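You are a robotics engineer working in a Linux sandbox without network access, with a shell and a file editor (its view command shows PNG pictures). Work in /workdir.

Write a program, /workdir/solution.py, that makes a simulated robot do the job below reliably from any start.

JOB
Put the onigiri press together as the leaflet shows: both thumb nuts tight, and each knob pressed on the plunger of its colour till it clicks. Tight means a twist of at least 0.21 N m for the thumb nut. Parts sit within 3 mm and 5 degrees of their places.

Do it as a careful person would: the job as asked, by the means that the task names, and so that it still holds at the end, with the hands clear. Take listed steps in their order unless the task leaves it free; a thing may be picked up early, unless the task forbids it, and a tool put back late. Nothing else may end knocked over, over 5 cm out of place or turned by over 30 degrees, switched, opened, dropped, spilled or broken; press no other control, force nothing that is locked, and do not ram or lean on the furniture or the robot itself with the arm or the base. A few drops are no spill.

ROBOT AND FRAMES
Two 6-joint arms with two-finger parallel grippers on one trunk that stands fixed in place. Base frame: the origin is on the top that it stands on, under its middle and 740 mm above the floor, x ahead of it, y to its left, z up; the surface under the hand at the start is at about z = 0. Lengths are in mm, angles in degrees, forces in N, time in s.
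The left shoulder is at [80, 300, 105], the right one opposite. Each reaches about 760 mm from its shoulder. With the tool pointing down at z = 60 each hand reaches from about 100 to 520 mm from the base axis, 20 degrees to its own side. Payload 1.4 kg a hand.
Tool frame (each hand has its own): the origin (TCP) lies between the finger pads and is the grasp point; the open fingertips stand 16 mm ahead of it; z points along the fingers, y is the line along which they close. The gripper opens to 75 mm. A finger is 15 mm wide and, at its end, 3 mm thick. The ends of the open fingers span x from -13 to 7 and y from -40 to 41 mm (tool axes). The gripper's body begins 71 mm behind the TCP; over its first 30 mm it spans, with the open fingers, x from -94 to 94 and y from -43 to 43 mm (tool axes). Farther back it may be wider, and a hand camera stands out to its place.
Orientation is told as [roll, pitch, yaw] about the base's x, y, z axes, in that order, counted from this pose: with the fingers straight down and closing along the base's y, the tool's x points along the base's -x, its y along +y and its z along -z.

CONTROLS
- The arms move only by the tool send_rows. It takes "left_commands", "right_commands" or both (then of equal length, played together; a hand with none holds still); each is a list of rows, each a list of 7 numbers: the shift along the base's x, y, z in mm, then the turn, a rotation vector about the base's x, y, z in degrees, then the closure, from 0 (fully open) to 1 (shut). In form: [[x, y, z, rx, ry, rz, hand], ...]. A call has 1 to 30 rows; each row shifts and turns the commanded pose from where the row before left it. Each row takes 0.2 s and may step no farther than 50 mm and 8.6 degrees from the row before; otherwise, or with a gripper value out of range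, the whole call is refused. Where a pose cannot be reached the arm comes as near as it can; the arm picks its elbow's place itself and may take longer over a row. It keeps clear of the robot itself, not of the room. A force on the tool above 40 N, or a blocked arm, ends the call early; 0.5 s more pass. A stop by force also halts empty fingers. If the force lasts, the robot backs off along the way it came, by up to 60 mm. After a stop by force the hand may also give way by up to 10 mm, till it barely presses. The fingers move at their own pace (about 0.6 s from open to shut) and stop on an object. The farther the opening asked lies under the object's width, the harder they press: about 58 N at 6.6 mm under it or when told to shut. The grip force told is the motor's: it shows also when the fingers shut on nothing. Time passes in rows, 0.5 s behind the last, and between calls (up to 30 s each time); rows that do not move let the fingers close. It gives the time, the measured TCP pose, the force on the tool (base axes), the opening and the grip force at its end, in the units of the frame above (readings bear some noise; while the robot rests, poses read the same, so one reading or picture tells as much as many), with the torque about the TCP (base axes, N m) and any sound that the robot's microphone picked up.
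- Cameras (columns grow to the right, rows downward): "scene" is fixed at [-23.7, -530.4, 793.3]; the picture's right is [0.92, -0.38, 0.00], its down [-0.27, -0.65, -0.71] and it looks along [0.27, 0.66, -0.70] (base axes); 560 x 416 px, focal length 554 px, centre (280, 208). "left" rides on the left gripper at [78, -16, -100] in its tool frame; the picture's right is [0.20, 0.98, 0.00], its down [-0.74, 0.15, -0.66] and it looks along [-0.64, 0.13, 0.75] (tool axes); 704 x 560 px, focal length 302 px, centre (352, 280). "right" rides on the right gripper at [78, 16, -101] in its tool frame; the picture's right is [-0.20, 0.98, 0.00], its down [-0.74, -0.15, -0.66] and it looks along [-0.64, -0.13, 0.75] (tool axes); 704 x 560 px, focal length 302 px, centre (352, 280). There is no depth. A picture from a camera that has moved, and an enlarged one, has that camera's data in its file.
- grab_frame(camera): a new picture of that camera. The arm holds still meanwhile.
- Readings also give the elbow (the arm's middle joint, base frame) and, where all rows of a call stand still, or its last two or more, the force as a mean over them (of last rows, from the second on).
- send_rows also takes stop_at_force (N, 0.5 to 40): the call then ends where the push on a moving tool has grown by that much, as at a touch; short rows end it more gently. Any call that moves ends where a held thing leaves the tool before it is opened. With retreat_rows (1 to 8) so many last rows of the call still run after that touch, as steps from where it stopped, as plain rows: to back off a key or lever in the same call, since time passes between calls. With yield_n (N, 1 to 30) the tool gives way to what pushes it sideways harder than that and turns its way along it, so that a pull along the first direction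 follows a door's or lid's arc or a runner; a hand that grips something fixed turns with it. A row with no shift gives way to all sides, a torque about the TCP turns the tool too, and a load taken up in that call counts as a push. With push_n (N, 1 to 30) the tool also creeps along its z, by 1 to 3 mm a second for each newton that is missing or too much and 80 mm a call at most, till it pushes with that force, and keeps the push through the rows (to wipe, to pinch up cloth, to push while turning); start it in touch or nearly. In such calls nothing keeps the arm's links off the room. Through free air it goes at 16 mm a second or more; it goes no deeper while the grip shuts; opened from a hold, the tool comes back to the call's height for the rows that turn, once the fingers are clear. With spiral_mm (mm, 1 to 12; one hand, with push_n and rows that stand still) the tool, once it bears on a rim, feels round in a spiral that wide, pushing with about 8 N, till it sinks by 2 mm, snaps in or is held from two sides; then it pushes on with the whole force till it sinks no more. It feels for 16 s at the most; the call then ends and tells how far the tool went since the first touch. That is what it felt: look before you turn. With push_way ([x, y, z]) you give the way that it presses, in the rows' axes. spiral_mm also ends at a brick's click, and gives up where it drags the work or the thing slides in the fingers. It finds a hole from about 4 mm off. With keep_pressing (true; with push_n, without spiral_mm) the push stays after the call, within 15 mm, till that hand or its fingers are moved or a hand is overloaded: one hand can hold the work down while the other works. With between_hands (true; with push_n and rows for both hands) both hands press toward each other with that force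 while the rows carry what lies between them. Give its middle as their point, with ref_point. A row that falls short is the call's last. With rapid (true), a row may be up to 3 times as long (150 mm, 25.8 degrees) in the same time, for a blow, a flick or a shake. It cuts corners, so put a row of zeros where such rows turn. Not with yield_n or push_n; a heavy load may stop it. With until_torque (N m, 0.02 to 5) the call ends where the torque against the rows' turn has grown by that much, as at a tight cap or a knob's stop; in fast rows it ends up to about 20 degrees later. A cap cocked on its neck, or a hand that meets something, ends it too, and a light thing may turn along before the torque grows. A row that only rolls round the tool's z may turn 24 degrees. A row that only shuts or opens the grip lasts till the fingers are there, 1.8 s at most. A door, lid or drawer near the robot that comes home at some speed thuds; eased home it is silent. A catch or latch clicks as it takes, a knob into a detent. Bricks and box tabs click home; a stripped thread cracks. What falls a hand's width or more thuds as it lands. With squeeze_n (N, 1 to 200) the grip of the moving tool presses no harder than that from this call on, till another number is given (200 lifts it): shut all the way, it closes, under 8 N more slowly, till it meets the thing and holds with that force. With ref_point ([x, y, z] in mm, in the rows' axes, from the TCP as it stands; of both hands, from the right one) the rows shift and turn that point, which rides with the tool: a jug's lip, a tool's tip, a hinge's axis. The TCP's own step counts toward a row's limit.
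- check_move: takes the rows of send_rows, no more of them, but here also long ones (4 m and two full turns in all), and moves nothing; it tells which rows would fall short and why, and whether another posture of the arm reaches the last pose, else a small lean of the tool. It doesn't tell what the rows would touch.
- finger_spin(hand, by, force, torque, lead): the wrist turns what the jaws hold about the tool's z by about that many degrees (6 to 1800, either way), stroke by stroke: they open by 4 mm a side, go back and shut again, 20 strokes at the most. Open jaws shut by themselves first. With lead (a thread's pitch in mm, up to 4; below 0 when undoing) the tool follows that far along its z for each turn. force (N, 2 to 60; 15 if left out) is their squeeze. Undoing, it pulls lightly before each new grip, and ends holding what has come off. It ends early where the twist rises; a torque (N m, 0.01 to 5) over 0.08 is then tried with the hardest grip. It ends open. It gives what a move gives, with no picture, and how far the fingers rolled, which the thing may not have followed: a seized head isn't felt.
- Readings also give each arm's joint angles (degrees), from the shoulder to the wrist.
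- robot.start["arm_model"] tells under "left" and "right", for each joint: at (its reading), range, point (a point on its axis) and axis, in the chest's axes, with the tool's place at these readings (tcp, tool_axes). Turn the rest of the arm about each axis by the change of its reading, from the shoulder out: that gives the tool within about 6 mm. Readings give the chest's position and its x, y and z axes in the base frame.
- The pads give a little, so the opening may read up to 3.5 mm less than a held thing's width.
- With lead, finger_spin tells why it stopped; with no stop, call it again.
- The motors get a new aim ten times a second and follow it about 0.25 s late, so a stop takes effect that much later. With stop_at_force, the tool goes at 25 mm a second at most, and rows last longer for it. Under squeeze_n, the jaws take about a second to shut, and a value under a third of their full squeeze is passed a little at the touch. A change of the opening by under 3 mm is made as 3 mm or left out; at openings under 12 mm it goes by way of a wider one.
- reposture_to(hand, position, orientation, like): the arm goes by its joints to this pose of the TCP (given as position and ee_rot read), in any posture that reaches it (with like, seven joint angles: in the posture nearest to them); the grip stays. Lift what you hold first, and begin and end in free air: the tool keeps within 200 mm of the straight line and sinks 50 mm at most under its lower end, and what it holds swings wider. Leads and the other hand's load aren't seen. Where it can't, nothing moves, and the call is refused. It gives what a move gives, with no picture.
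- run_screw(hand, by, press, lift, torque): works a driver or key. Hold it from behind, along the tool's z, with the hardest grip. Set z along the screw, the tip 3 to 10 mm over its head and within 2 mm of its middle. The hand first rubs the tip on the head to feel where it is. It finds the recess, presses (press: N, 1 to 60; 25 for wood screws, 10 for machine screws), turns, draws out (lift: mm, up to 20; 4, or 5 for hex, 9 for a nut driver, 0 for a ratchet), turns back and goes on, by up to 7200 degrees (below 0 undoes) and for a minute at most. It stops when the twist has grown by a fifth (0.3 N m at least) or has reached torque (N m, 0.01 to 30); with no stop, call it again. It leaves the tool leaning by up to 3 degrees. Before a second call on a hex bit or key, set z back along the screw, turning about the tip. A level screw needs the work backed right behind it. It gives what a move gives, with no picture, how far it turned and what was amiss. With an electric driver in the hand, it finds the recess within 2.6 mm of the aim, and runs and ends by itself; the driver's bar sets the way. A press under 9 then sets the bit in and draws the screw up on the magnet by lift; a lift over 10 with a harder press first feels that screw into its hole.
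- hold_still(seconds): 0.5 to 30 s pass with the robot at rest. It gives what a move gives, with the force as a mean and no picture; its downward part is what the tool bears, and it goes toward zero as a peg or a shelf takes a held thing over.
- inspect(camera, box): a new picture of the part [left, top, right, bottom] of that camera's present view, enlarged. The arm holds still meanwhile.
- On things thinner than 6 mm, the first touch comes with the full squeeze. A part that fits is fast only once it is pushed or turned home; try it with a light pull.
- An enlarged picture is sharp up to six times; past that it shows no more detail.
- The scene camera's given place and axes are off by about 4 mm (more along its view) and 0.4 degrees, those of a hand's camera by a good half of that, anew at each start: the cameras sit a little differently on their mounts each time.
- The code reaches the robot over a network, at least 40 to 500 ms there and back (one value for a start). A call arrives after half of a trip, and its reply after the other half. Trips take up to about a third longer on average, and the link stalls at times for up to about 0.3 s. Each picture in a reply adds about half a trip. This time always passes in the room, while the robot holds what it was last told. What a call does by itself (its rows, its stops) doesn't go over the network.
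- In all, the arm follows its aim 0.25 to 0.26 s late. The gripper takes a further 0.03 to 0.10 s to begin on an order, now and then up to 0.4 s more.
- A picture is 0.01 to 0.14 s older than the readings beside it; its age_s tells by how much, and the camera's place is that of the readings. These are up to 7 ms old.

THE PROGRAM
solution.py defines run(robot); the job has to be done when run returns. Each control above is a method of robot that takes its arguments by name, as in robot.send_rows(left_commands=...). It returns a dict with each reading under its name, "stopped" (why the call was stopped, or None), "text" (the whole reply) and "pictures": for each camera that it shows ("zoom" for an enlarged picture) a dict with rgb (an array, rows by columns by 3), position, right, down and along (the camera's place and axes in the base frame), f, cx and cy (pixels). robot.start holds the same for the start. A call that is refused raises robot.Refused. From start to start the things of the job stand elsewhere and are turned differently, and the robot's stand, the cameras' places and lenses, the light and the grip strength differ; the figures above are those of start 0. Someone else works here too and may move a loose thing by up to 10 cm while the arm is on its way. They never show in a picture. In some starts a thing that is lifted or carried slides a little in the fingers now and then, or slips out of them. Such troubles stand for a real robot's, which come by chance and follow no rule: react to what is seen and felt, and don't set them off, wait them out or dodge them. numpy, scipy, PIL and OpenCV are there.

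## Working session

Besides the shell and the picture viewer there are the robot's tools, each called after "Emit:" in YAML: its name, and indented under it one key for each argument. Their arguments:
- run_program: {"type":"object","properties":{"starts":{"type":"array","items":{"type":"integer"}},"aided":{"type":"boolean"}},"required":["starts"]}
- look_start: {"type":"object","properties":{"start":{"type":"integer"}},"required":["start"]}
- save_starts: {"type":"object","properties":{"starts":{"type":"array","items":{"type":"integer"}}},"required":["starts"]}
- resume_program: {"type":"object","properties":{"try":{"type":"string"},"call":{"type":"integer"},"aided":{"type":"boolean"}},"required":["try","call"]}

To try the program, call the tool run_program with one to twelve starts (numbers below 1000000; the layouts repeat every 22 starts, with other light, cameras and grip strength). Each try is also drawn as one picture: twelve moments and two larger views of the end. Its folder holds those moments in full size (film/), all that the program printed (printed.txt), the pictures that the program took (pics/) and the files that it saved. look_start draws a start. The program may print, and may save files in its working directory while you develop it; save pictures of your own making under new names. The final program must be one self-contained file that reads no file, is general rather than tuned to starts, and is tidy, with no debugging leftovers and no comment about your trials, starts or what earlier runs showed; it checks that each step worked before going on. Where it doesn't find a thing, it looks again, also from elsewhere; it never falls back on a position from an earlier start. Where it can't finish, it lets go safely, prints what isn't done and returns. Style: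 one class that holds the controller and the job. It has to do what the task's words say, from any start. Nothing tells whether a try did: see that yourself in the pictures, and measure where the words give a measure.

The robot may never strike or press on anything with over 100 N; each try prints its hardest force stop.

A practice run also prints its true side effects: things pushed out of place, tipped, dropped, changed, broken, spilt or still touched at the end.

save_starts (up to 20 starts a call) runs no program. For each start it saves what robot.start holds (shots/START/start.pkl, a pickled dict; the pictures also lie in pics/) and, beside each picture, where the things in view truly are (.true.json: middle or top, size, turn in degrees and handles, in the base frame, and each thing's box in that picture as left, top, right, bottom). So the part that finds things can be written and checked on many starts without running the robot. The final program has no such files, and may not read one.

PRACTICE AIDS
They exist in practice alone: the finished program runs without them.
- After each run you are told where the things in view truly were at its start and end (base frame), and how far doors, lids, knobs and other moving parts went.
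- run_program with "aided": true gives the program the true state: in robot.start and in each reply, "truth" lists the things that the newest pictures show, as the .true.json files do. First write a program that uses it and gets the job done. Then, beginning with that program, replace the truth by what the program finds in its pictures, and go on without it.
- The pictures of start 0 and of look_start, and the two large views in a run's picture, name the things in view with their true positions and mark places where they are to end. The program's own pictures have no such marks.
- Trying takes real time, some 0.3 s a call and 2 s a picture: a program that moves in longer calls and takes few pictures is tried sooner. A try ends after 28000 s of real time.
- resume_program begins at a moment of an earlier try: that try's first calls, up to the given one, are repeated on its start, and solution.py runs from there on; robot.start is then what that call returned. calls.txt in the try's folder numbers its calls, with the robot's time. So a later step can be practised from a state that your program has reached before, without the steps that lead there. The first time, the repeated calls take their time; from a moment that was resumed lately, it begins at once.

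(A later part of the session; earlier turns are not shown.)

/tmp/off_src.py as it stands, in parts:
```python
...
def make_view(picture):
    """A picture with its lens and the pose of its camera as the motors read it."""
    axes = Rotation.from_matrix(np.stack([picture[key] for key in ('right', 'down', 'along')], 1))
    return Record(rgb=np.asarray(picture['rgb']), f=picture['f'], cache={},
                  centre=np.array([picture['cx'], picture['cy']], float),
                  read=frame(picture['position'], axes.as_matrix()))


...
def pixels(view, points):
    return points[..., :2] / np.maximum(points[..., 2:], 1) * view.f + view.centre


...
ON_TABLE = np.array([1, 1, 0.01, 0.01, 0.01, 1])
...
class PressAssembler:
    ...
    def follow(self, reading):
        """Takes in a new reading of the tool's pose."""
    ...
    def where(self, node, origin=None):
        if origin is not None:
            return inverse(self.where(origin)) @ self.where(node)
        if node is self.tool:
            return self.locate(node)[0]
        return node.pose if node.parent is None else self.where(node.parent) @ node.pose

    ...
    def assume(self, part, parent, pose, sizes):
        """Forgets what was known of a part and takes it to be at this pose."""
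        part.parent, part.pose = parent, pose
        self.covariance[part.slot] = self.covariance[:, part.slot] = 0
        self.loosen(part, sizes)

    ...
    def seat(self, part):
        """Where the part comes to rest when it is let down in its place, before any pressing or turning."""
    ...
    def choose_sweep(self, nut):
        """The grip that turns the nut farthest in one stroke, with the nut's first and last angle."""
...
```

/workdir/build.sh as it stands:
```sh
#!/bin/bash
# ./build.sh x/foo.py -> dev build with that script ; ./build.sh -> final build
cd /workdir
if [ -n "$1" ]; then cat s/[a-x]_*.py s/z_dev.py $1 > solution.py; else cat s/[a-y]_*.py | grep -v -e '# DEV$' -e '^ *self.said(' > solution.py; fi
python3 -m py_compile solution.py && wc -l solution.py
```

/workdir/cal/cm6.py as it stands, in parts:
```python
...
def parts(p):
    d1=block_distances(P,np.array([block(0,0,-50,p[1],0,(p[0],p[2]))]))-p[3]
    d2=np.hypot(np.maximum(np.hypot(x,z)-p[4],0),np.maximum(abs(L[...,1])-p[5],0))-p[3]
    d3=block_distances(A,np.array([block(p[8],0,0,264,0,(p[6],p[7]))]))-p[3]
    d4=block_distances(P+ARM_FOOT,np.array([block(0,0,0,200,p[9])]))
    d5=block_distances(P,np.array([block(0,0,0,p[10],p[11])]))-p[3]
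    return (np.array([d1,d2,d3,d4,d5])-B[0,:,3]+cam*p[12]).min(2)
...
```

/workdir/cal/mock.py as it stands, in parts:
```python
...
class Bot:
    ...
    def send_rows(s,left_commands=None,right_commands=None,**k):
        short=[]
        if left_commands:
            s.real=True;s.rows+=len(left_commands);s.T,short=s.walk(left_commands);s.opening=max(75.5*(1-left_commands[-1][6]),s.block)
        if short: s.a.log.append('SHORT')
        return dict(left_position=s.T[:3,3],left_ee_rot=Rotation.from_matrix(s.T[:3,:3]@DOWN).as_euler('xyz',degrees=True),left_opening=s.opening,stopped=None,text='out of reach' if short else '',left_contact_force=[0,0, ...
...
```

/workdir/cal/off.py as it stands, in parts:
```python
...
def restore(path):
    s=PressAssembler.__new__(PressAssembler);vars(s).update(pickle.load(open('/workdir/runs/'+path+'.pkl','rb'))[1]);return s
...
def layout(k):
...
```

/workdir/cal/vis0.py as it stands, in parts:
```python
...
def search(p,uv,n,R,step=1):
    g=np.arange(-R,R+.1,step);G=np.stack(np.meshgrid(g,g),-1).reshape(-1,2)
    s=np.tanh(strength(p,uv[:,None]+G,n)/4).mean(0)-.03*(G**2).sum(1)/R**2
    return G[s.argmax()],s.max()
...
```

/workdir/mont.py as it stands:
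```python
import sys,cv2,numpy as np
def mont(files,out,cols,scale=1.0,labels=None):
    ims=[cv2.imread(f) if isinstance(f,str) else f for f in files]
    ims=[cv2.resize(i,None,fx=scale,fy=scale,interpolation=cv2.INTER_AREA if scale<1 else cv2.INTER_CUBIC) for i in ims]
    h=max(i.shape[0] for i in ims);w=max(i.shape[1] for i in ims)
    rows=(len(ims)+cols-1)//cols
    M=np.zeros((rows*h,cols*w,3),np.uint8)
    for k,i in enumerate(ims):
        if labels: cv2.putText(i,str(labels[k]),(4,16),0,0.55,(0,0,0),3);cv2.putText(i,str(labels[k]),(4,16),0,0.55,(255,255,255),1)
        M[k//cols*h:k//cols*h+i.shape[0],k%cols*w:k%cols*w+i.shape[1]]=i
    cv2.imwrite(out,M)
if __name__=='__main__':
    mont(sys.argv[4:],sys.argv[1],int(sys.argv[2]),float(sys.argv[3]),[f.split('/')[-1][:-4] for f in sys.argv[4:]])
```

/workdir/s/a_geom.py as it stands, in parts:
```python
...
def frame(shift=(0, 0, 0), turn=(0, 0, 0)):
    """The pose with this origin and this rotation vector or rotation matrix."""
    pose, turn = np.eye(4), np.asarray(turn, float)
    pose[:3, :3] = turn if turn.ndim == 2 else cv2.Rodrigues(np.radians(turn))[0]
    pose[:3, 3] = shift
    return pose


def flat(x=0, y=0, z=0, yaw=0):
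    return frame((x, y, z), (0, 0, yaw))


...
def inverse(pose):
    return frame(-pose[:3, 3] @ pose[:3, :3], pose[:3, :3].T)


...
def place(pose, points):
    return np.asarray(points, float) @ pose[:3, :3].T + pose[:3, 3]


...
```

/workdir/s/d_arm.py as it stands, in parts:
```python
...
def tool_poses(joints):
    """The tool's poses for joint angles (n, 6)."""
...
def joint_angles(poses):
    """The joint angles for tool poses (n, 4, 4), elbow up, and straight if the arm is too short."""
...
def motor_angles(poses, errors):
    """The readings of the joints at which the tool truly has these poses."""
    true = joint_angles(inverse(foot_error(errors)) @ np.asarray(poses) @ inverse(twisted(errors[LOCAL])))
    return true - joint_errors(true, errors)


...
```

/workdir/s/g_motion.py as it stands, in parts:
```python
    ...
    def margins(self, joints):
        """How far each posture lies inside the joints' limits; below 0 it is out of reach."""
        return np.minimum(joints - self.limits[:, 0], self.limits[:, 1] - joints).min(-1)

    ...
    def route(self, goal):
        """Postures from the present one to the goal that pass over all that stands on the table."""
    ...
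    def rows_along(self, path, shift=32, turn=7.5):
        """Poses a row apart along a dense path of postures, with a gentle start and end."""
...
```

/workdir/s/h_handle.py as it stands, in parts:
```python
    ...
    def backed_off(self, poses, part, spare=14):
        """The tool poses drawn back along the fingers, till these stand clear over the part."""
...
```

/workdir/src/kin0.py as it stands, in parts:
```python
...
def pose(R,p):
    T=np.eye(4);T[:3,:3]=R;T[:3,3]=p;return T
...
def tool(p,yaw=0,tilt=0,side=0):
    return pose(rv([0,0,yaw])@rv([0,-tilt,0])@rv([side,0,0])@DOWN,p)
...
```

View /workdir/runs/033_start121/film.png

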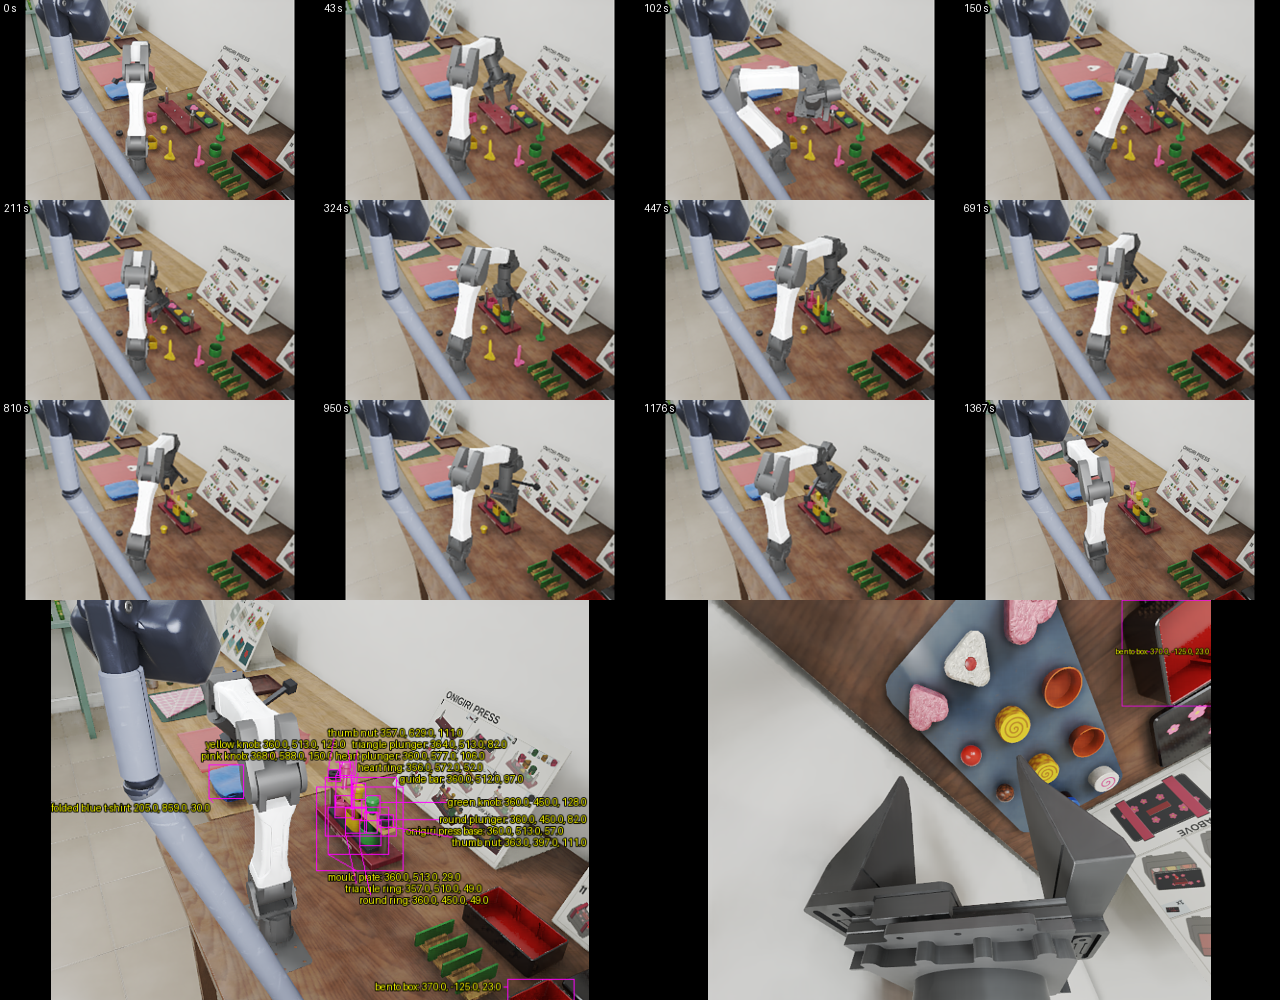

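```bash
cd /workdir && grep -v -e CHECKP -e "]     " runs/033_start118/log.txt | awk '/DONE round plunger/{p=1} p' | cut -c1-150 | head -30; echo; grep -h -B1 -A1 "heard: snap" runs/033_start*/log.txt | grep "] press" | awk 'NR%2==0' | sed 's/\] \[/|/g' | awk -F'|' '{print $1, "|", $3}' | cut -c1-100; cd cal; python3 - <<'E'
from off import *
print([(k,*np.round(layout(k).base.pose[:2,3]).astype(int).tolist()) for k in range(22)])
E
```

```text
[272 t288] DONE round plunger wall 350
[272 t288] plan guide bar 30 44.0 2.49
[274 t291]   look x1.0 0.1s bas q0.55 v0.7; guibar q0.86 v0.9 s10; rourin q0.61 v0.4
[276 t293]   look x1.6 0.1s guibar q0.75 v1.0 s32 c0.5
[282 t297]   look x1.6 0.1s guibar q0.78 v1.0 s13 c0.6
[288 t303] grip guide bar 30.9 32.0
[290 t305]   look x3.3 0.1s guibar q0.90 v0.7 c0.5
[292 t308]   look x1.0 0.5s bas! q0.21 v0.8 c0.6; pinkno! q0.06 v1.0 c0.0; tririn! q0.07 v0.6 c0.0; triplu! q0.22 v0.5 c0.0; rourin! q0.07 v0.6 c0.0; 
[293 t310]    < send_rows None left hand out of reach, approached as far as the arm can: row 7 (row 7: joint 4 at its end (1 is at the shoulder); shor
[295 t312]   look x1.0 0.5s moupla q0.62 v0.3 c0.6; hearin q0.74 v0.8; heaplu q0.56 v0.6; tririn q0.69 v0.9; triplu q0.75 v0.5; rourin q0.66 v0.8; rou
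[297 t315]   look x1.0 0.4s tririn q0.66 v0.3; rourin q0.74 v0.3; guibar q0.96 v0.8 c0.5; pinkno? q0.75 v1.0
[300 t317]   look x3.3 0.3s guibar~ q0.93 v0.7 c0.4
[300 t317] line_up guide bar 40 [-0.27 -0.11  0.25  0.11  0.22 -0.07] hand [   3.68   -0.06   20.79 -173.66    0.24   46.26]
[301 t321] lowered [-0.94  0.16  5.32 -0.43  0.19  0.27] [0.8, 0.7, 5.2] None
[303 t326] lowered [-0.85  0.19  1.41 -0.3  -0.3   0.16] [1.7, -0.1, 1.0] None
[307 t329]   look x1.6 0.4s guibar~ q0.79 v0.9 c0.4; tririn q0.87 v0.3; rourin q0.59 v0.3
[307 t329] confirm guide bar True [-0.03  0.    1.27 -0.29  0.14  0.21]
[307 t329] DONE guide bar wall 418
[309 t334]   look x1.0 0.6s moupla! q0.33 v0.3; guibar q0.77 v0.9; hearin q0.60 v0.4; tririn q0.74 v0.5; triplu q0.76 v0.3; rourin q0.85 v0.4; rouplu 
[310 t334]   look x2.0 0.5s moupla q0.87 v0.3; guibar q0.77 v0.9 c0.5; hearin q0.86 v0.4; tririn q0.58 v0.5; triplu q0.73 v0.3; rourin q0.72 v0.4; rou
[312 t341]   look x1.0 0.6s moupla q0.71 v0.3; guibar q0.80 v1.0; hearin q0.84 v0.3; tririn~ q0.46 v0.4; rourin q0.65 v0.4; grekno q0.76 v0.8; secthun
[313 t341]   look x1.6 0.5s moupla q0.70 v0.3; guibar q0.81 v0.9 c0.5; hearin q0.86 v0.3; tririn q0.61 v0.4; rourin q0.66 v0.5; rouplu q0.74 v0.3; gre
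[315 t346]   look x1.0 0.5s rourin q0.77 v0.5; firthunut q0.79 v1.0; yelkno? q0.73 v1.0
[317 t352]   look x1.0 0.7s moupla q0.64 v0.3 c0.5; guibar q0.90 v0.7; hearin q0.62 v0.3; tririn q0.67 v0.5; triplu q0.62 v0.3; yelkno q0.76 v1.0; rou
[319 t357]   look x1.0 0.5s yelkno q0.66 v0.6; firthunut q0.77 v1.0
[321 t363]   look x1.0 0.5s moupla! q0.35 v0.3 c0.6; guibar q0.83 v0.4 c0.5; hearin~ q0.42 v0.3; pinkno q0.72 v0.4; grekno q0.79 v1.0; firthunut~ q0.4
[323 t368]   look x1.0 0.4s 
[325 t373]   look x1.0 0.6s guibar! q0.56 v0.4 c0.3; hearin! q0.34 v0.5; tririn! q0.37 v0.3; grekno q0.87 v1.0 s7; firthunut q0.65 v1.0; secthunut q0.
[327 t380]   look x1.0 0.5s yelkno q0.81 v1.0; firthunut q0.78 v1.0
[329 t384]   look x1.0 0.5s guibar q0.84 v0.4; tririn q0.77 v0.3; triplu~ q0.50 v0.4; yelkno q0.80 v1.0; rourin~ q0.45 v0.3; rouplu q0.77 v0.4; firthu

[539 t862] press 21 [1.9, 0.4, 19.2 |  0.98 -0.88  3.43  0.01  0.08  0.2 
[577 t910] press 18 [1.1, -1.4, 16.7 |  2.9  -0.47  2.81  0.2   0.89  0.09
[611 t960] press 24 [-0.3, -0.8, 20.1 |  2.42  0.2   3.81  0.2   0.39 -0.01
[541 t724] press 18 [1.2, 0.2, 17.1 | 1.04 0.12 1.76 0.09 0.29 0.  
[581 t773] press 21 [-0.5, -1.8, 19.8 | -3.98  1.45  5.24 -0.39 -0.99 -0.23
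[617 t821] press 15 [0.0, -0.6, 15.7 | -3.64 -0.88  2.17  0.07 -0.86  0.1 
[506 t683] press 21 [-0.6, -0.8, 18.8 |  1.05 -0.01  2.25 -0.27  0.51 -0.01
[536 t717] press 21 [-0.6, 0.3, 18.5 |  0.94  0.19  2.68 -0.04  0.5   0.1 
[572 t764] press 18 [-0.4, -0.6, 19.2 | -4.61 -1.2   2.83  0.24 -1.1   0.24
[532 t810] press 21 [2.2, 0.3, 19.3 |  0.96 -0.17  2.62 -0.01  0.19 -0.09
[561 t848] press 21 [0.6, 0.1, 19.6 |  2.03 -0.87  2.65  0.14  0.2   0.2 
[598 t897] press 18 [-0.1, -0.1, 20.5 | -4.51 -0.76  2.86  0.17 -1.28  0.05
[566 t697] press 24 [1.4, -0.4, 21.9 |  4.4  -0.21  4.48  0.12  1.07  0.03
[604 t738] press 21 [1.5, -0.1, 19.3 |  3.56 -0.71  3.71  0.23  0.89  0.03
[646 t784] press 15 [0.4, -0.3, 15.8 | -5.73 -0.22  3.18 -0.19 -1.19 -0.05
[534 t682] press 24 [-0.8, 0.2, 21.6 |  2.32 -0.02  3.45  0.09  0.58  0.01
[563 t720] press 18 [1.2, 0.2, 16.3 |  0.46 -0.32  2.89 -0.01  0.68  0.02
[600 t758] press 21 [2.9, -0.1, 20.0 |  1.79  0.28  3.66  0.08  0.59 -0.09
[548 t724] press 18 [-0.1, 0.6, 17.1 | 0.94 0.13 3.17 0.11 0.29 0.01
[594 t774] press 21 [0.5, -0.4, 18.7 | 1.52 0.14 3.07 0.14 0.28 0.11
[643 t823] press 18 [-1.0, 1.4, 16.1 |  0.07 -0.59  2.8   0.2   0.28 -0.19
[539 t678] press 18 [0.9, -0.3, 17.3 |  0.64 -0.54  2.45 -0.1   0.2   0.  
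[576 t720] press 21 [-0.1, 0.4, 18.2 |  7.53 -0.43  4.16  0.08  1.59  0.07
[605 t757] press 18 [-1.3, -0.1, 15.7 |  1.63  0.39  2.71  0.01  0.6  -0.  
[672 t1088] press 18 [2.2, 1.3, 17.6 |  3.21  1.61  2.2  -0.18  0.61 -0.1 
[704 t1135] press 18 [-1.3, -1.3, 15.0 |  1.36  0.74  2.79 -0.14  0.61 -0.  
[754 t1208] press 24 [0.3, 1.2, 21.4 |  9.79 -1.71  5.76  0.02  1.88  0.03
[(0, 350, 170), (1, 256, 129), (2, 283, 172), (3, 326, 270), (4, 349, 174), (5, 364, 183), (6, 357, 344), (7, 367, 207), (8, 357, 134), (9, 350, 170), (10, 350, 170), (11, 360, 513), (12, 356, 397), (13, 358, 347), (14, 336, 186), (15, 338, 345), (16, 350, 170), (17, 356, 252), (18, 317, 346), (19, 360, 195), (20, 345, 168), (21, 367, 483)]
```

```bash
cd /workdir && python3 mont.py v/a.jpg 3 0.7 runs/033_start118/fit02{74,76,92}.jpg; sed -n '290,294p' runs/033_start118/calls.txt | cut -c1-200; python3 - <<'E'
import json,glob
for f in sorted(glob.glob('/workdir/runs/033_start118/pics/*29[0-5]*.json'))[:4]:
    d=json.load(open(f));print(f[-24:],{k:v for k,v in d.items() if k in('age_s','position')})
E
grep -v -e CHECKP -e "]     " runs/033_start119/log.txt | awk '/DONE first/{p=1} p' | cut -c1-190 | head -16
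```

```text
290 304.7 s inspect
291 307.5 s send_rows
292 307.6 s grab_frame
293 310.2 s send_rows
294 311.6 s send_rows
rt118/pics/295_zoom.json {'position': [268.0, 113.9, 212.3], 'age_s': 0.078}
[402 t492] DONE first thumb nut wall 659
[404 t493] plan second thumb nut 15 40.64 0.98
[407 t500]   look x1.0 0.2s bas q0.59 v0.3; hearin q0.96 v0.4; heaplu q0.84 v0.3; firthunut q0.91 v1.0; secthunut q0.81 v1.0
[409 t501]   look x3.3 0.1s secthunut q0.65 v1.0
[415 t506]   look x3.3 0.1s secthunut q0.65 v1.0
[418 t509] grip second thumb nut 27.7 28.64
[420 t511]   look x3.3 0.1s secthunut q0.73 v0.7
[422 t515]   look x1.0 0.2s bas q0.69 v0.3; guibar q0.86 v0.6; tririn q0.88 v0.5; triplu q0.80 v0.3; rourin q0.83 v0.5; rouplu q0.74 v0.4; secthunut q0.61 v0.6
[427 t519]   look x3.3 0.1s secthunut q0.78 v0.7
[427 t519] line_up second thumb nut 7.2 [ 0.05  0.44  0.03 -0.05  0.17  0.03] hand [   0.62   -0.06   19.8  -141.56  -95.18   18.91]
[428 t520] lowered [-0.61  0.13 -0.04  0.01  0.16  1.08] [1.6, -2.2, 2.9] None
[431 t523]   look x3.3 0.1s secthunut q0.86 v1.0
[431 t523] confirm second thumb nut True [-0.37  0.33 -0.11  0.05 -0.02  0.  ]
[431 t523] sweep 5 457.5 322.5
[431 t523] MISHAP RuntimeError('no free way for the arm') | travel:1280 < tighten:1981 < step:2079 < assemble:2094
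[433 t526] sweep 5 457.5 322.5
```

View /workdir/v/a.jpg

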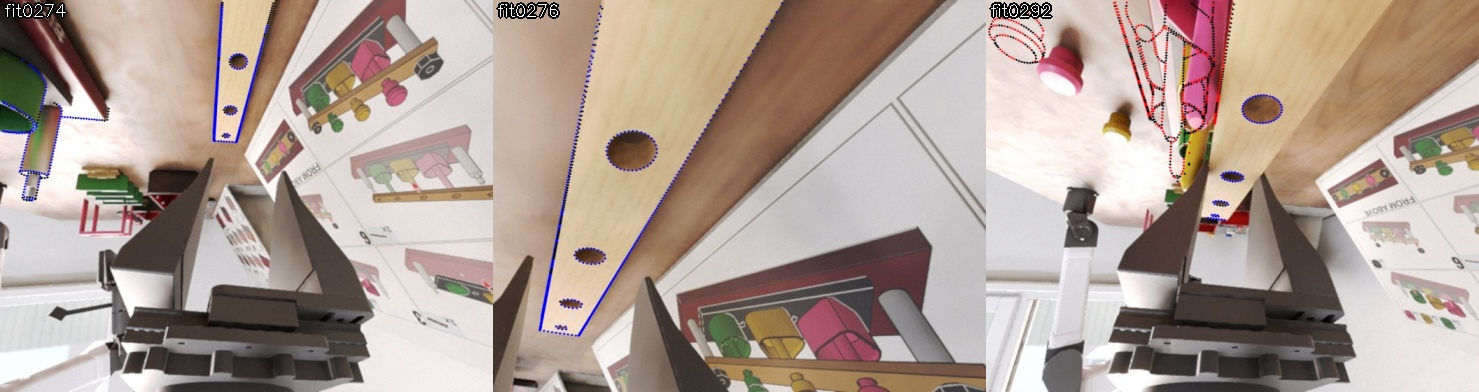

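```bash
cd /workdir/runs/033_start118 && ls; ls pics | grep json | awk -F_ '$1>=275 && $1<=300' | while read f; do python3 -c "
import json;d=json.load(open('pics/$f'));print('$f',d['position'],[round(x,2) for x in d['along']],d.get('age_s'))"; done; grep "^\[293 " log.txt | cut -c1-420
```

```text
calls.txt
film
film.png
fit0003.jpg
fit0005.jpg
fit0007.jpg
fit0009.jpg
fit0010.jpg
fit0012.jpg
fit0013.jpg
fit0017.jpg
fit0018.jpg
fit0023.jpg
fit0027.jpg
fit0029.jpg
fit0031.jpg
fit0037.jpg
fit0043.jpg
fit0045.jpg
fit0047.jpg
fit0049.jpg
fit0055.jpg
fit0060.jpg
fit0067.jpg
fit0070.jpg
fit0079.jpg
fit0082.jpg
fit0088.jpg
fit0091.jpg
fit0096.jpg
fit0102.jpg
fit0105.jpg
fit0112.jpg
fit0113.jpg
fit0117.jpg
fit0129.jpg
fit0132.jpg
fit0138.jpg
fit0141.jpg
fit0147.jpg
fit0152.jpg
fit0156.jpg
fit0158.jpg
fit0160.jpg
fit0169.jpg
fit0171.jpg
fit0177.jpg
fit0181.jpg
fit0183.jpg
fit0185.jpg
fit0194.jpg
fit0196.jpg
fit0199.jpg
fit0204.jpg
fit0206.jpg
fit0208.jpg
fit0210.jpg
fit0217.jpg
fit0219.jpg
fit0223.jpg
fit0226.jpg
fit0232.jpg
fit0237.jpg
fit0242.jpg
fit0245.jpg
fit0252.jpg
fit0255.jpg
fit0261.jpg
fit0265.jpg
fit0267.jpg
fit0272.jpg
fit0274.jpg
fit0276.jpg
fit0282.jpg
fit0290.jpg
fit0292.jpg
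fit0295.jpg
fit0297.jpg
fit0300.jpg
fit0307.jpg
fit0309.jpg
fit0310.jpg
fit0312.jpg
fit0313.jpg
fit0315.jpg
fit0317.jpg
fit0319.jpg
fit0321.jpg
fit0323.jpg
fit0325.jpg
fit0327.jpg
fit0329.jpg
fit0333.jpg
fit0335.jpg
fit0337.jpg
fit0339.jpg
fit0341.jpg
fit0343.jpg
fit0345.jpg
fit0347.jpg
fit0349.jpg
fit0351.jpg
fit0353.jpg
fit0355.jpg
fit0357.jpg
fit0359.jpg
fit0363.jpg
fit0365.jpg
fit0367.jpg
fit0373.jpg
fit0375.jpg
fit0377.jpg
fit0379.jpg
fit0385.jpg
fit0392.jpg
fit0397.jpg
fit0400.jpg
fit0406.jpg
fit0409.jpg
fit0415.jpg
fit0421.jpg
guide_bar.pkl
heart_plunger.pkl
heart_ring.pkl
log.txt
mould_plate.pkl
pics
printed.txt
round_plunger.pkl
round_ring.pkl
solution.py
survey.pkl
triangle_plunger.pkl
triangle_ring.pkl
275_left.json [90.6, 211.2, 202.8] [0.39, -0.67, -0.63] 0.082
278_zoom.json [91.7, 212.0, 200.4] [0.39, -0.67, -0.63] 0.069
286_zoom.json [97.6, 199.9, 163.0] [0.36, -0.68, -0.64] 0.078
289_left.json [264.4, 116.7, 218.9] [0.74, -0.24, -0.63] 0.071
295_zoom.json [268.0, 113.9, 212.3] [0.74, -0.23, -0.63] 0.078
299_zoom.json [266.2, 114.4, 211.7] [0.74, -0.23, -0.63] 0.071
[293 t310]    < send_rows None left hand out of reach, approached as far as the arm can: row 7 (row 7: joint 4 at its end (1 is at the shoulder); short by 28.0 mm and 7.0 degrees)
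```

```bash
cd /workdir/cal && python3 - <<'E'
from off import *
d='/workdir/runs/033_start118/'
fs=sorted(glob.glob(d+'pics/*.json'));calls=[l.split() for l in open(d+'calls.txt') if 'grab_frame' in l or 'inspect' in l]
fs=[f for f in fs if not f.split('/')[-1].startswith('000') and 'true' not in f]
print(len(fs),len(calls))
a=restore('033_start118/round_plunger');print(a.limits.T)
for f,c in zip(fs,calls):
    if 280<=int(c[0])<=300:
        j=json.load(open(f));R=Rotation.from_matrix(np.stack([j[k] for k in('right','down','along')],1)).as_matrix()
        T=frame(j['position'],R)@inverse(a.mount);print(c[:2],f[-14:],T[:3,3],joint_angles(T[None])[0],j['age_s'])
E
```

```text
118 118
[[-148.    -88.     25.76  -88.      2.   -118.  ]
 [ 173.    118.    175.     88.    178.    118.  ]]
['282', '297.4'] /318_zoom.json [531.42 108.16  28.14] [ 17.86  59.09  38.13  75.94  63.63 -65.36] 0.089
['290', '304.7'] /326_zoom.json [531.77 104.77  41.64] [ 18.22  61.45  30.49  81.15  63.72 -64.86] 0.086
['292', '307.6'] /328_left.json [398.   143.97 150.28] [ 19.18  12.87  84.9   68.58  63.98 -67.88] 0.067
['295', '311.8'] /332_left.json [329.32 317.18 249.24] [ 12.96  -4.11  83.06  85.93 106.5  -45.12] 0.086
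['297', '315.3'] /334_left.json [360.71 151.12 154.52] [ 19.94  12.43  83.76  77.98  63.8  -65.9 ] 0.096
['300', '317.5'] /337_zoom.json [358.49 150.49 146.94] [ 19.78  12.1   86.    76.53  62.94 -66.69] 0.07
```

```bash
cd /workdir && python3 mont.py v/a.jpg 2 0.7 runs/033_start118/pics/328_left.png runs/033_start118/pics/334_left.png; cd cal; python3 - <<'E'
from mock import *
a=restore('033_start118/guide_bar');a.robot=None
bar=a.bar;a.reply['left_opening']=31
hold=frame([3.68,-0.06,20.79],[-173.66,0.24,46.26]);bar.parent=a.tool;bar.pose=hold
a.allowed=lambda *k:True
a.follow(tool_poses(np.array([[18.22,61.45,30.49,81.15,63.72,-64.86]]))[0])
p=a.route(np.array([19.94,12.43,83.76,77.98,63.8,-65.9]));a.command=a.tool.reading
R=np.array(a.rows_along(p));print(np.c_[joint_angles(R),R[:,:3,3]])
E
```

```text
[[ 18.16  57.86  34.03  79.15  63.57 -64.87 532.05 104.8   56.75]
 [ 18.03  52.12  38.25  76.61  63.25 -64.88 532.49 104.86  87.07]
 [ 17.91  47.63  40.12  75.17  62.92 -64.87 533.08 104.87 117.39]
 [ 18.27  43.23  43.71  75.89  62.94 -64.85 517.71 106.56 135.36]
 [ 19.05  38.4   49.71  77.9   63.25 -64.85 488.42 110.54 142.14]
 [ 19.79  33.73  55.5   79.85  63.55 -64.86 459.09 115.55 147.97]
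 [ 20.52  29.21  61.13  81.73  63.84 -64.86 429.76 121.5  152.87]
 [ 20.64  23.19  69.08  81.45  63.94 -65.13 401.63 131.58 156.43]
 [ 20.17  15.9   79.02  79.1   63.84 -65.65 374.36 144.79 156.12]
 [ 19.94  12.43  83.76  77.98  63.8  -65.9  360.69 151.15 154.51]]
```

View /workdir/v/a.jpg

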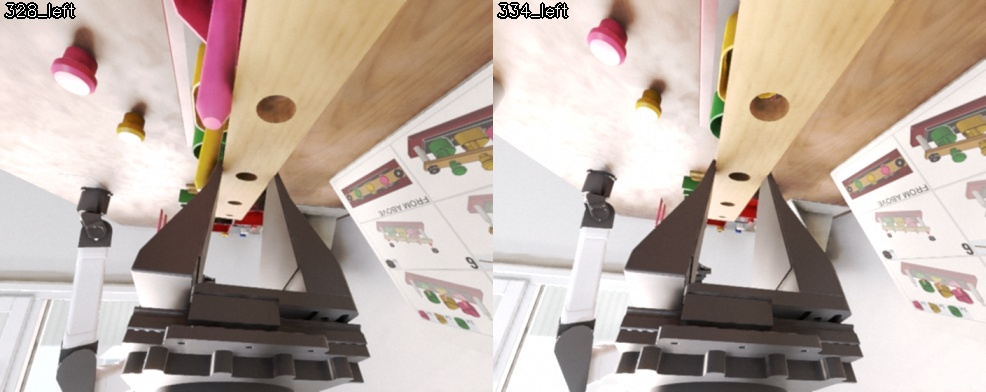

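```bash
cd /workdir/cal && cat > q1.py <<'E'
from off import *
from scipy.optimize import least_squares
d='/workdir/runs/033_start118/pics/'
a=restore('033_start118/round_plunger')
for n,pk,yk in (('328',(76,68),(130,124)),('334',(116,42),(156,101))):
    j=json.load(open(d+n+'_left.json'));j['rgb']=cv2.imread(d+n+'_left.png')[...,::-1].copy();v=make_view(j)
    a.follow(v.read@inverse(a.mount));C=a.where(a.camera)
    for name,px in (('pink knob',pk),('yellow knob',yk)):
        p=a.parts[name];print(n,name,pixels(v,place(inverse(C)@a.where(p),[0,0,18]))*.7,px)
    print(a.tool.joints, a.reply['left_opening'])
print(a.errors)
b=restore('033_start118/guide_bar');print(b.errors)
E
python3 q1.py; grep -E "^\[(295|297) " ../runs/033_start118/log.txt | cut -c1-400
```

```text
328 pink knob [33.53 38.45] (76, 68)
328 yellow knob [103.79 104.27] (130, 124)
[ 19.18  12.87  84.9   68.58  63.98 -67.88] 22.7
334 pink knob [117.58  43.8 ] (116, 42)
334 yellow knob [156.97 106.14] (156, 101)
[ 19.94  12.43  83.76  77.98  63.8  -65.9 ] 22.7
[-0.32 -0.5   0.08 -4.64 -1.74 -1.86  0.04 -0.07  0.22  0.26  4.85 -0.6   0.46 -0.2   0.02 -0.05 -0.02 -0.02  0.01 -0.    0.01]
[-0.33 -0.5  -0.14 -4.78 -1.62 -1.84  0.05 -0.03  0.22 -1.13  4.6  -0.46  0.44 -0.05  0.02 -0.03  0.74  0.18 -0.12  0.01 -0.01]
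[295 t312]   look x1.0 0.5s moupla q0.62 v0.3 c0.6; hearin q0.74 v0.8; heaplu q0.56 v0.6; tririn q0.69 v0.9; triplu q0.75 v0.5; rourin q0.66 v0.8; rouplu q0.73 v0.4; grekno q0.67 v0.8; secthunut q0.82 v1.0; guibar q0.83 v0.8; pinkno? q0.82 v0.7; yelkno? q0.69 v0.9
[297 t315]   look x1.0 0.4s tririn q0.66 v0.3; rourin q0.74 v0.3; guibar q0.96 v0.8 c0.5; pinkno? q0.75 v1.0
```

```bash
cd /workdir && cat > x/p1.py <<'E'
def run(robot):
    def show(r): print(r['time_s'], r['left_position'], r['left_ee_rot'], r['left_contact_force'], r['left_torque'], r['left_joint angles'])
    show(robot.start)
    for i in range(3):
        show(robot.hold_still(seconds=0.5)); robot.grab_frame(camera='left')
    robot.inspect(camera='scene', box=[150, 60, 400, 246])
    show(robot.send_rows(left_commands=[[0, 0, 10, 0, 0, 0, 1]] * 4)); robot.grab_frame(camera='left')
E
./build.sh x/p1.py
```

```text
2189 solution.py
```

Emit:
resume_program:
  try: "033_start118"
  call: 291

```text
start 118: the program ran to its end; ended at 313 s after 9 calls; force stops 0; side effects: press bar is still touched; picture: runs/034_start118/film.png
truly, at the start (base frame, mm): onigiri press base middle [357.0, 134.0, 57.0], turned -91.0 degrees; mould plate middle [457.0, 142.0, 9.0], turned -89.0 degrees; heart ring middle [251.0, 294.0, 18.0], turned -176.0 degrees; heart plunger middle [446.0, -40.0, 45.0], turned 6.0 degrees; triangle ring middle [160.0, 286.0, 18.0], turned 168.0 degrees; triangle plunger middle [280.0, -75.0, 45.0], turned 101.0 degrees; round ring middle [159.0, -95.0, 18.0], turned -132.0 degrees; round plunger middle [130.0, 89.0, 45.0], turned -65.0 degrees; guide bar middle [527.0, 91.0, 6.0], turned -87.0 degrees; pink knob middle [229.0, 97.0, 15.0], turned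 28.0 degrees; yellow knob middle [250.0, 21.0, 15.0], turned -48.0 degrees; green knob middle [391.0, 360.0, 15.0], turned -5.0 degrees; thumb nut middle [112.0, 192.0, 9.0], turned 39.0 degrees; thumb nut middle [337.0, 324.0, 9.0], turned 133.0 degrees; green divider middle [320.0, -285.0, 25.0], turned -90.0 degrees; upper bento tier middle [455.0, -265.0, 26.0], turned -87.0 degrees
truly, at the end (base frame, mm): onigiri press base middle [357.0, 134.0, 57.0], turned -91.0 degrees; mould plate middle [357.0, 133.0, 29.0], turned -91.0 degrees; heart ring middle [357.0, 197.0, 49.0], turned -91.0 degrees; heart plunger middle [357.0, 197.0, 82.0], turned -91.0 degrees; triangle ring middle [355.0, 137.0, 49.0], turned 30.0 degrees; triangle plunger middle [356.0, 130.0, 82.0], turned 150.0 degrees; round ring middle [356.0, 71.0, 49.0], turned -130.0 degrees; round plunger middle [357.0, 71.0, 82.0], turned -21.0 degrees; guide bar middle [359.0, 141.0, 180.0], turned -90.0 degrees; pink knob middle [229.0, 97.0, 15.0], turned 28.0 degrees; yellow knob middle [250.0, 21.0, 15.0], turned -48.0 degrees; green knob middle [391.0, 360.0, 15.0], turned -5.0 degrees; thumb nut middle [112.0, 192.0, 9.0], turned 39.0 degrees; thumb nut middle [337.0, 324.0, 9.0], turned 133.0 degrees; pink band middle [240.0, -440.0, 50.0], turned -90.0 degrees; green divider middle [320.0, -325.0, 25.0], turned -90.0 degrees
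307.5 [399.2, 143.6, 152.4] [4.2, -29.1, -91.4] [8.0, -3.0, -0.5] [-0.01, -0.04, 0.02] [19.1, 12.8, 0.0, 84.6, 68.6, 63.9, -67.9]
308.6 [359.6, 157.0, 139.0] [-6.8, -25.5, -85.5] [-1.5, 1.2, -4.0] [0.06, -0.06, -0.04] [19.2, 12.9, 0.0, 86.7, 76.5, 64.0, -67.0]
309.8 [360.9, 156.6, 141.8] [-6.4, -25.7, -85.7] [0.1, 1.8, -3.0] [0.03, -0.04, 0.01] [19.2, 12.9, 0.0, 86.1, 76.7, 63.9, -67.0]
311.0 [361.0, 156.5, 142.0] [-6.4, -25.7, -85.7] [-1.2, 1.0, -2.9] [0.05, -0.08, -0.03] [19.2, 12.9, 0.0, 86.0, 76.7, 63.9, -67.0]
312.7 [359.7, 156.2, 190.8] [-5.5, -26.1, -86.1] [-2.2, 0.8, -2.3] [0.06, -0.03, 0.01] [19.3, 13.7, 0.0, 73.7, 87.1, 63.9, -66.8]
```

```bash
cd /workdir && python3 - <<'E'
import re,glob,numpy as np
np.set_printoptions(precision=1,suppress=True,linewidth=200)
for f in sorted(glob.glob('runs/031_start*/log.txt')):
    L=np.array([[float(x) for x in re.search(r'lag \[(.*)\]',l)[1].split()] for l in open(f) if '] lag [' in l])
    if len(L): print(f[5:-8],len(L),'mean',L.mean(0),'sd',L.std(0),'max',abs(L).max(0))
E
```

```text
031_start1 23 mean [ 0.   0.3  0.8  0.  -0.  -0. ] sd [1.4 1.1 2.  0.3 0.3 0.2] max [3.7 3.2 3.7 0.5 0.9 0.5]
031_start16 51 mean [ 0.3  0.2 -0.2 -0.  -0.  -0.1] sd [1.5 1.7 2.1 0.3 0.4 0.3] max [3.6 4.3 6.  0.7 0.9 0.7]
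031_start18 47 mean [0.4 0.2 0.3 0.1 0.1 0.4] sd [1.2 1.3 2.2 0.3 0.2 0.7] max [3.  3.1 6.9 0.9 0.6 1.9]
031_start2 50 mean [ 0.  -0.1  0.4  0.1  0.   0.6] sd [1.2 1.3 1.8 0.3 0.3 0.8] max [3.4 2.9 5.  0.8 0.7 2.2]
031_start3 157 mean [-0.1  0.3  0.2 -0.1  0.  -0.1] sd [1.9 1.8 1.6 0.2 0.3 0.3] max [4.7 4.7 4.3 0.6 0.8 0.9]
031_start4 120 mean [ 0.3 -0.6 -0.1 -0.   0.   0.1] sd [4.4 4.  3.  1.  1.  0.9] max [26.9 15.8 12.7  4.2  6.9  3.6]
031_start7 48 mean [-0.3 -0.3  2.  -0.   0.2  0.1] sd [3.2 1.6 3.5 0.3 1.6 0.5] max [10.7  4.2 11.9  0.7  5.3  2.2]
031_start8 8 mean [-0.5  0.4 -0.2  0.   0.   0. ] sd [1.6 1.4 4.1 0.3 0.3 0.3] max [3.5 2.9 9.4 0.4 0.6 0.7]
```

```bash
cd /workdir/cal && cat > q2.py <<'E'
from off import *
for run,ck,name in (('033_start119','first_thumb_nut','second thumb nut'),('033_start118','guide_bar','first thumb nut')):
    a=restore(run+'/'+ck);a.allowed=lambda *k:True;nut=a.parts[name]
    a.assume(nut,a.base,inverse(a.where(a.base))@a.seat(nut),ON_TABLE);nut.sure=True
    sw=a.choose_sweep(nut);print(sw.way.tilt,sw.first,sw.last)
    for now in (sw.first+4,sw.first-18,sw.first-41):
        st=a.seat(nut)@flat(z=1.5,yaw=now)@sw.way.pose;h=a.backed_off(st,nut)
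        q=motor_angles([st,h],a.errors);print(q,a.margins(q),h[2,3]-st[2,3])
E
python3 q2.py
```

```text
5 460.0 325.0
[[36.13 26.16 69.74 82.86 94.63 73.04]
 [36.43 27.41 61.69 89.68 94.63 73.35]] [ 5.14 -1.68] 26.69346959149118
[[36.82 27.95 67.09 82.04 93.73 51.69]
 [37.05 29.15 59.06 88.88 93.74 51.93]] [ 5.96 -0.88] 26.692345957354917
[[37.96 29.38 64.93 81.49 92.24 29.86]
 [38.1  30.55 56.9  88.35 92.25 30.  ]] [ 6.51 -0.35] 26.690831022499225
5 145.0 10.0
[[ 4.37 11.86 89.7  83.16 96.12 86.68]
 [ 4.74 12.44 82.9  89.41 96.12 87.05]] [ 4.84 -1.41] 26.655762411561795
[[ 4.88 13.51 87.67 81.73 95.56 65.14]
 [ 5.2  13.94 81.03 87.96 95.58 65.46]] [6.27 0.04] 26.65549832734135
[[ 5.99 14.95 85.86 80.6  94.37 43.24]
 [ 6.21 15.25 79.37 86.79 94.38 43.46]] [7.4  1.21] 26.65537082157138
```

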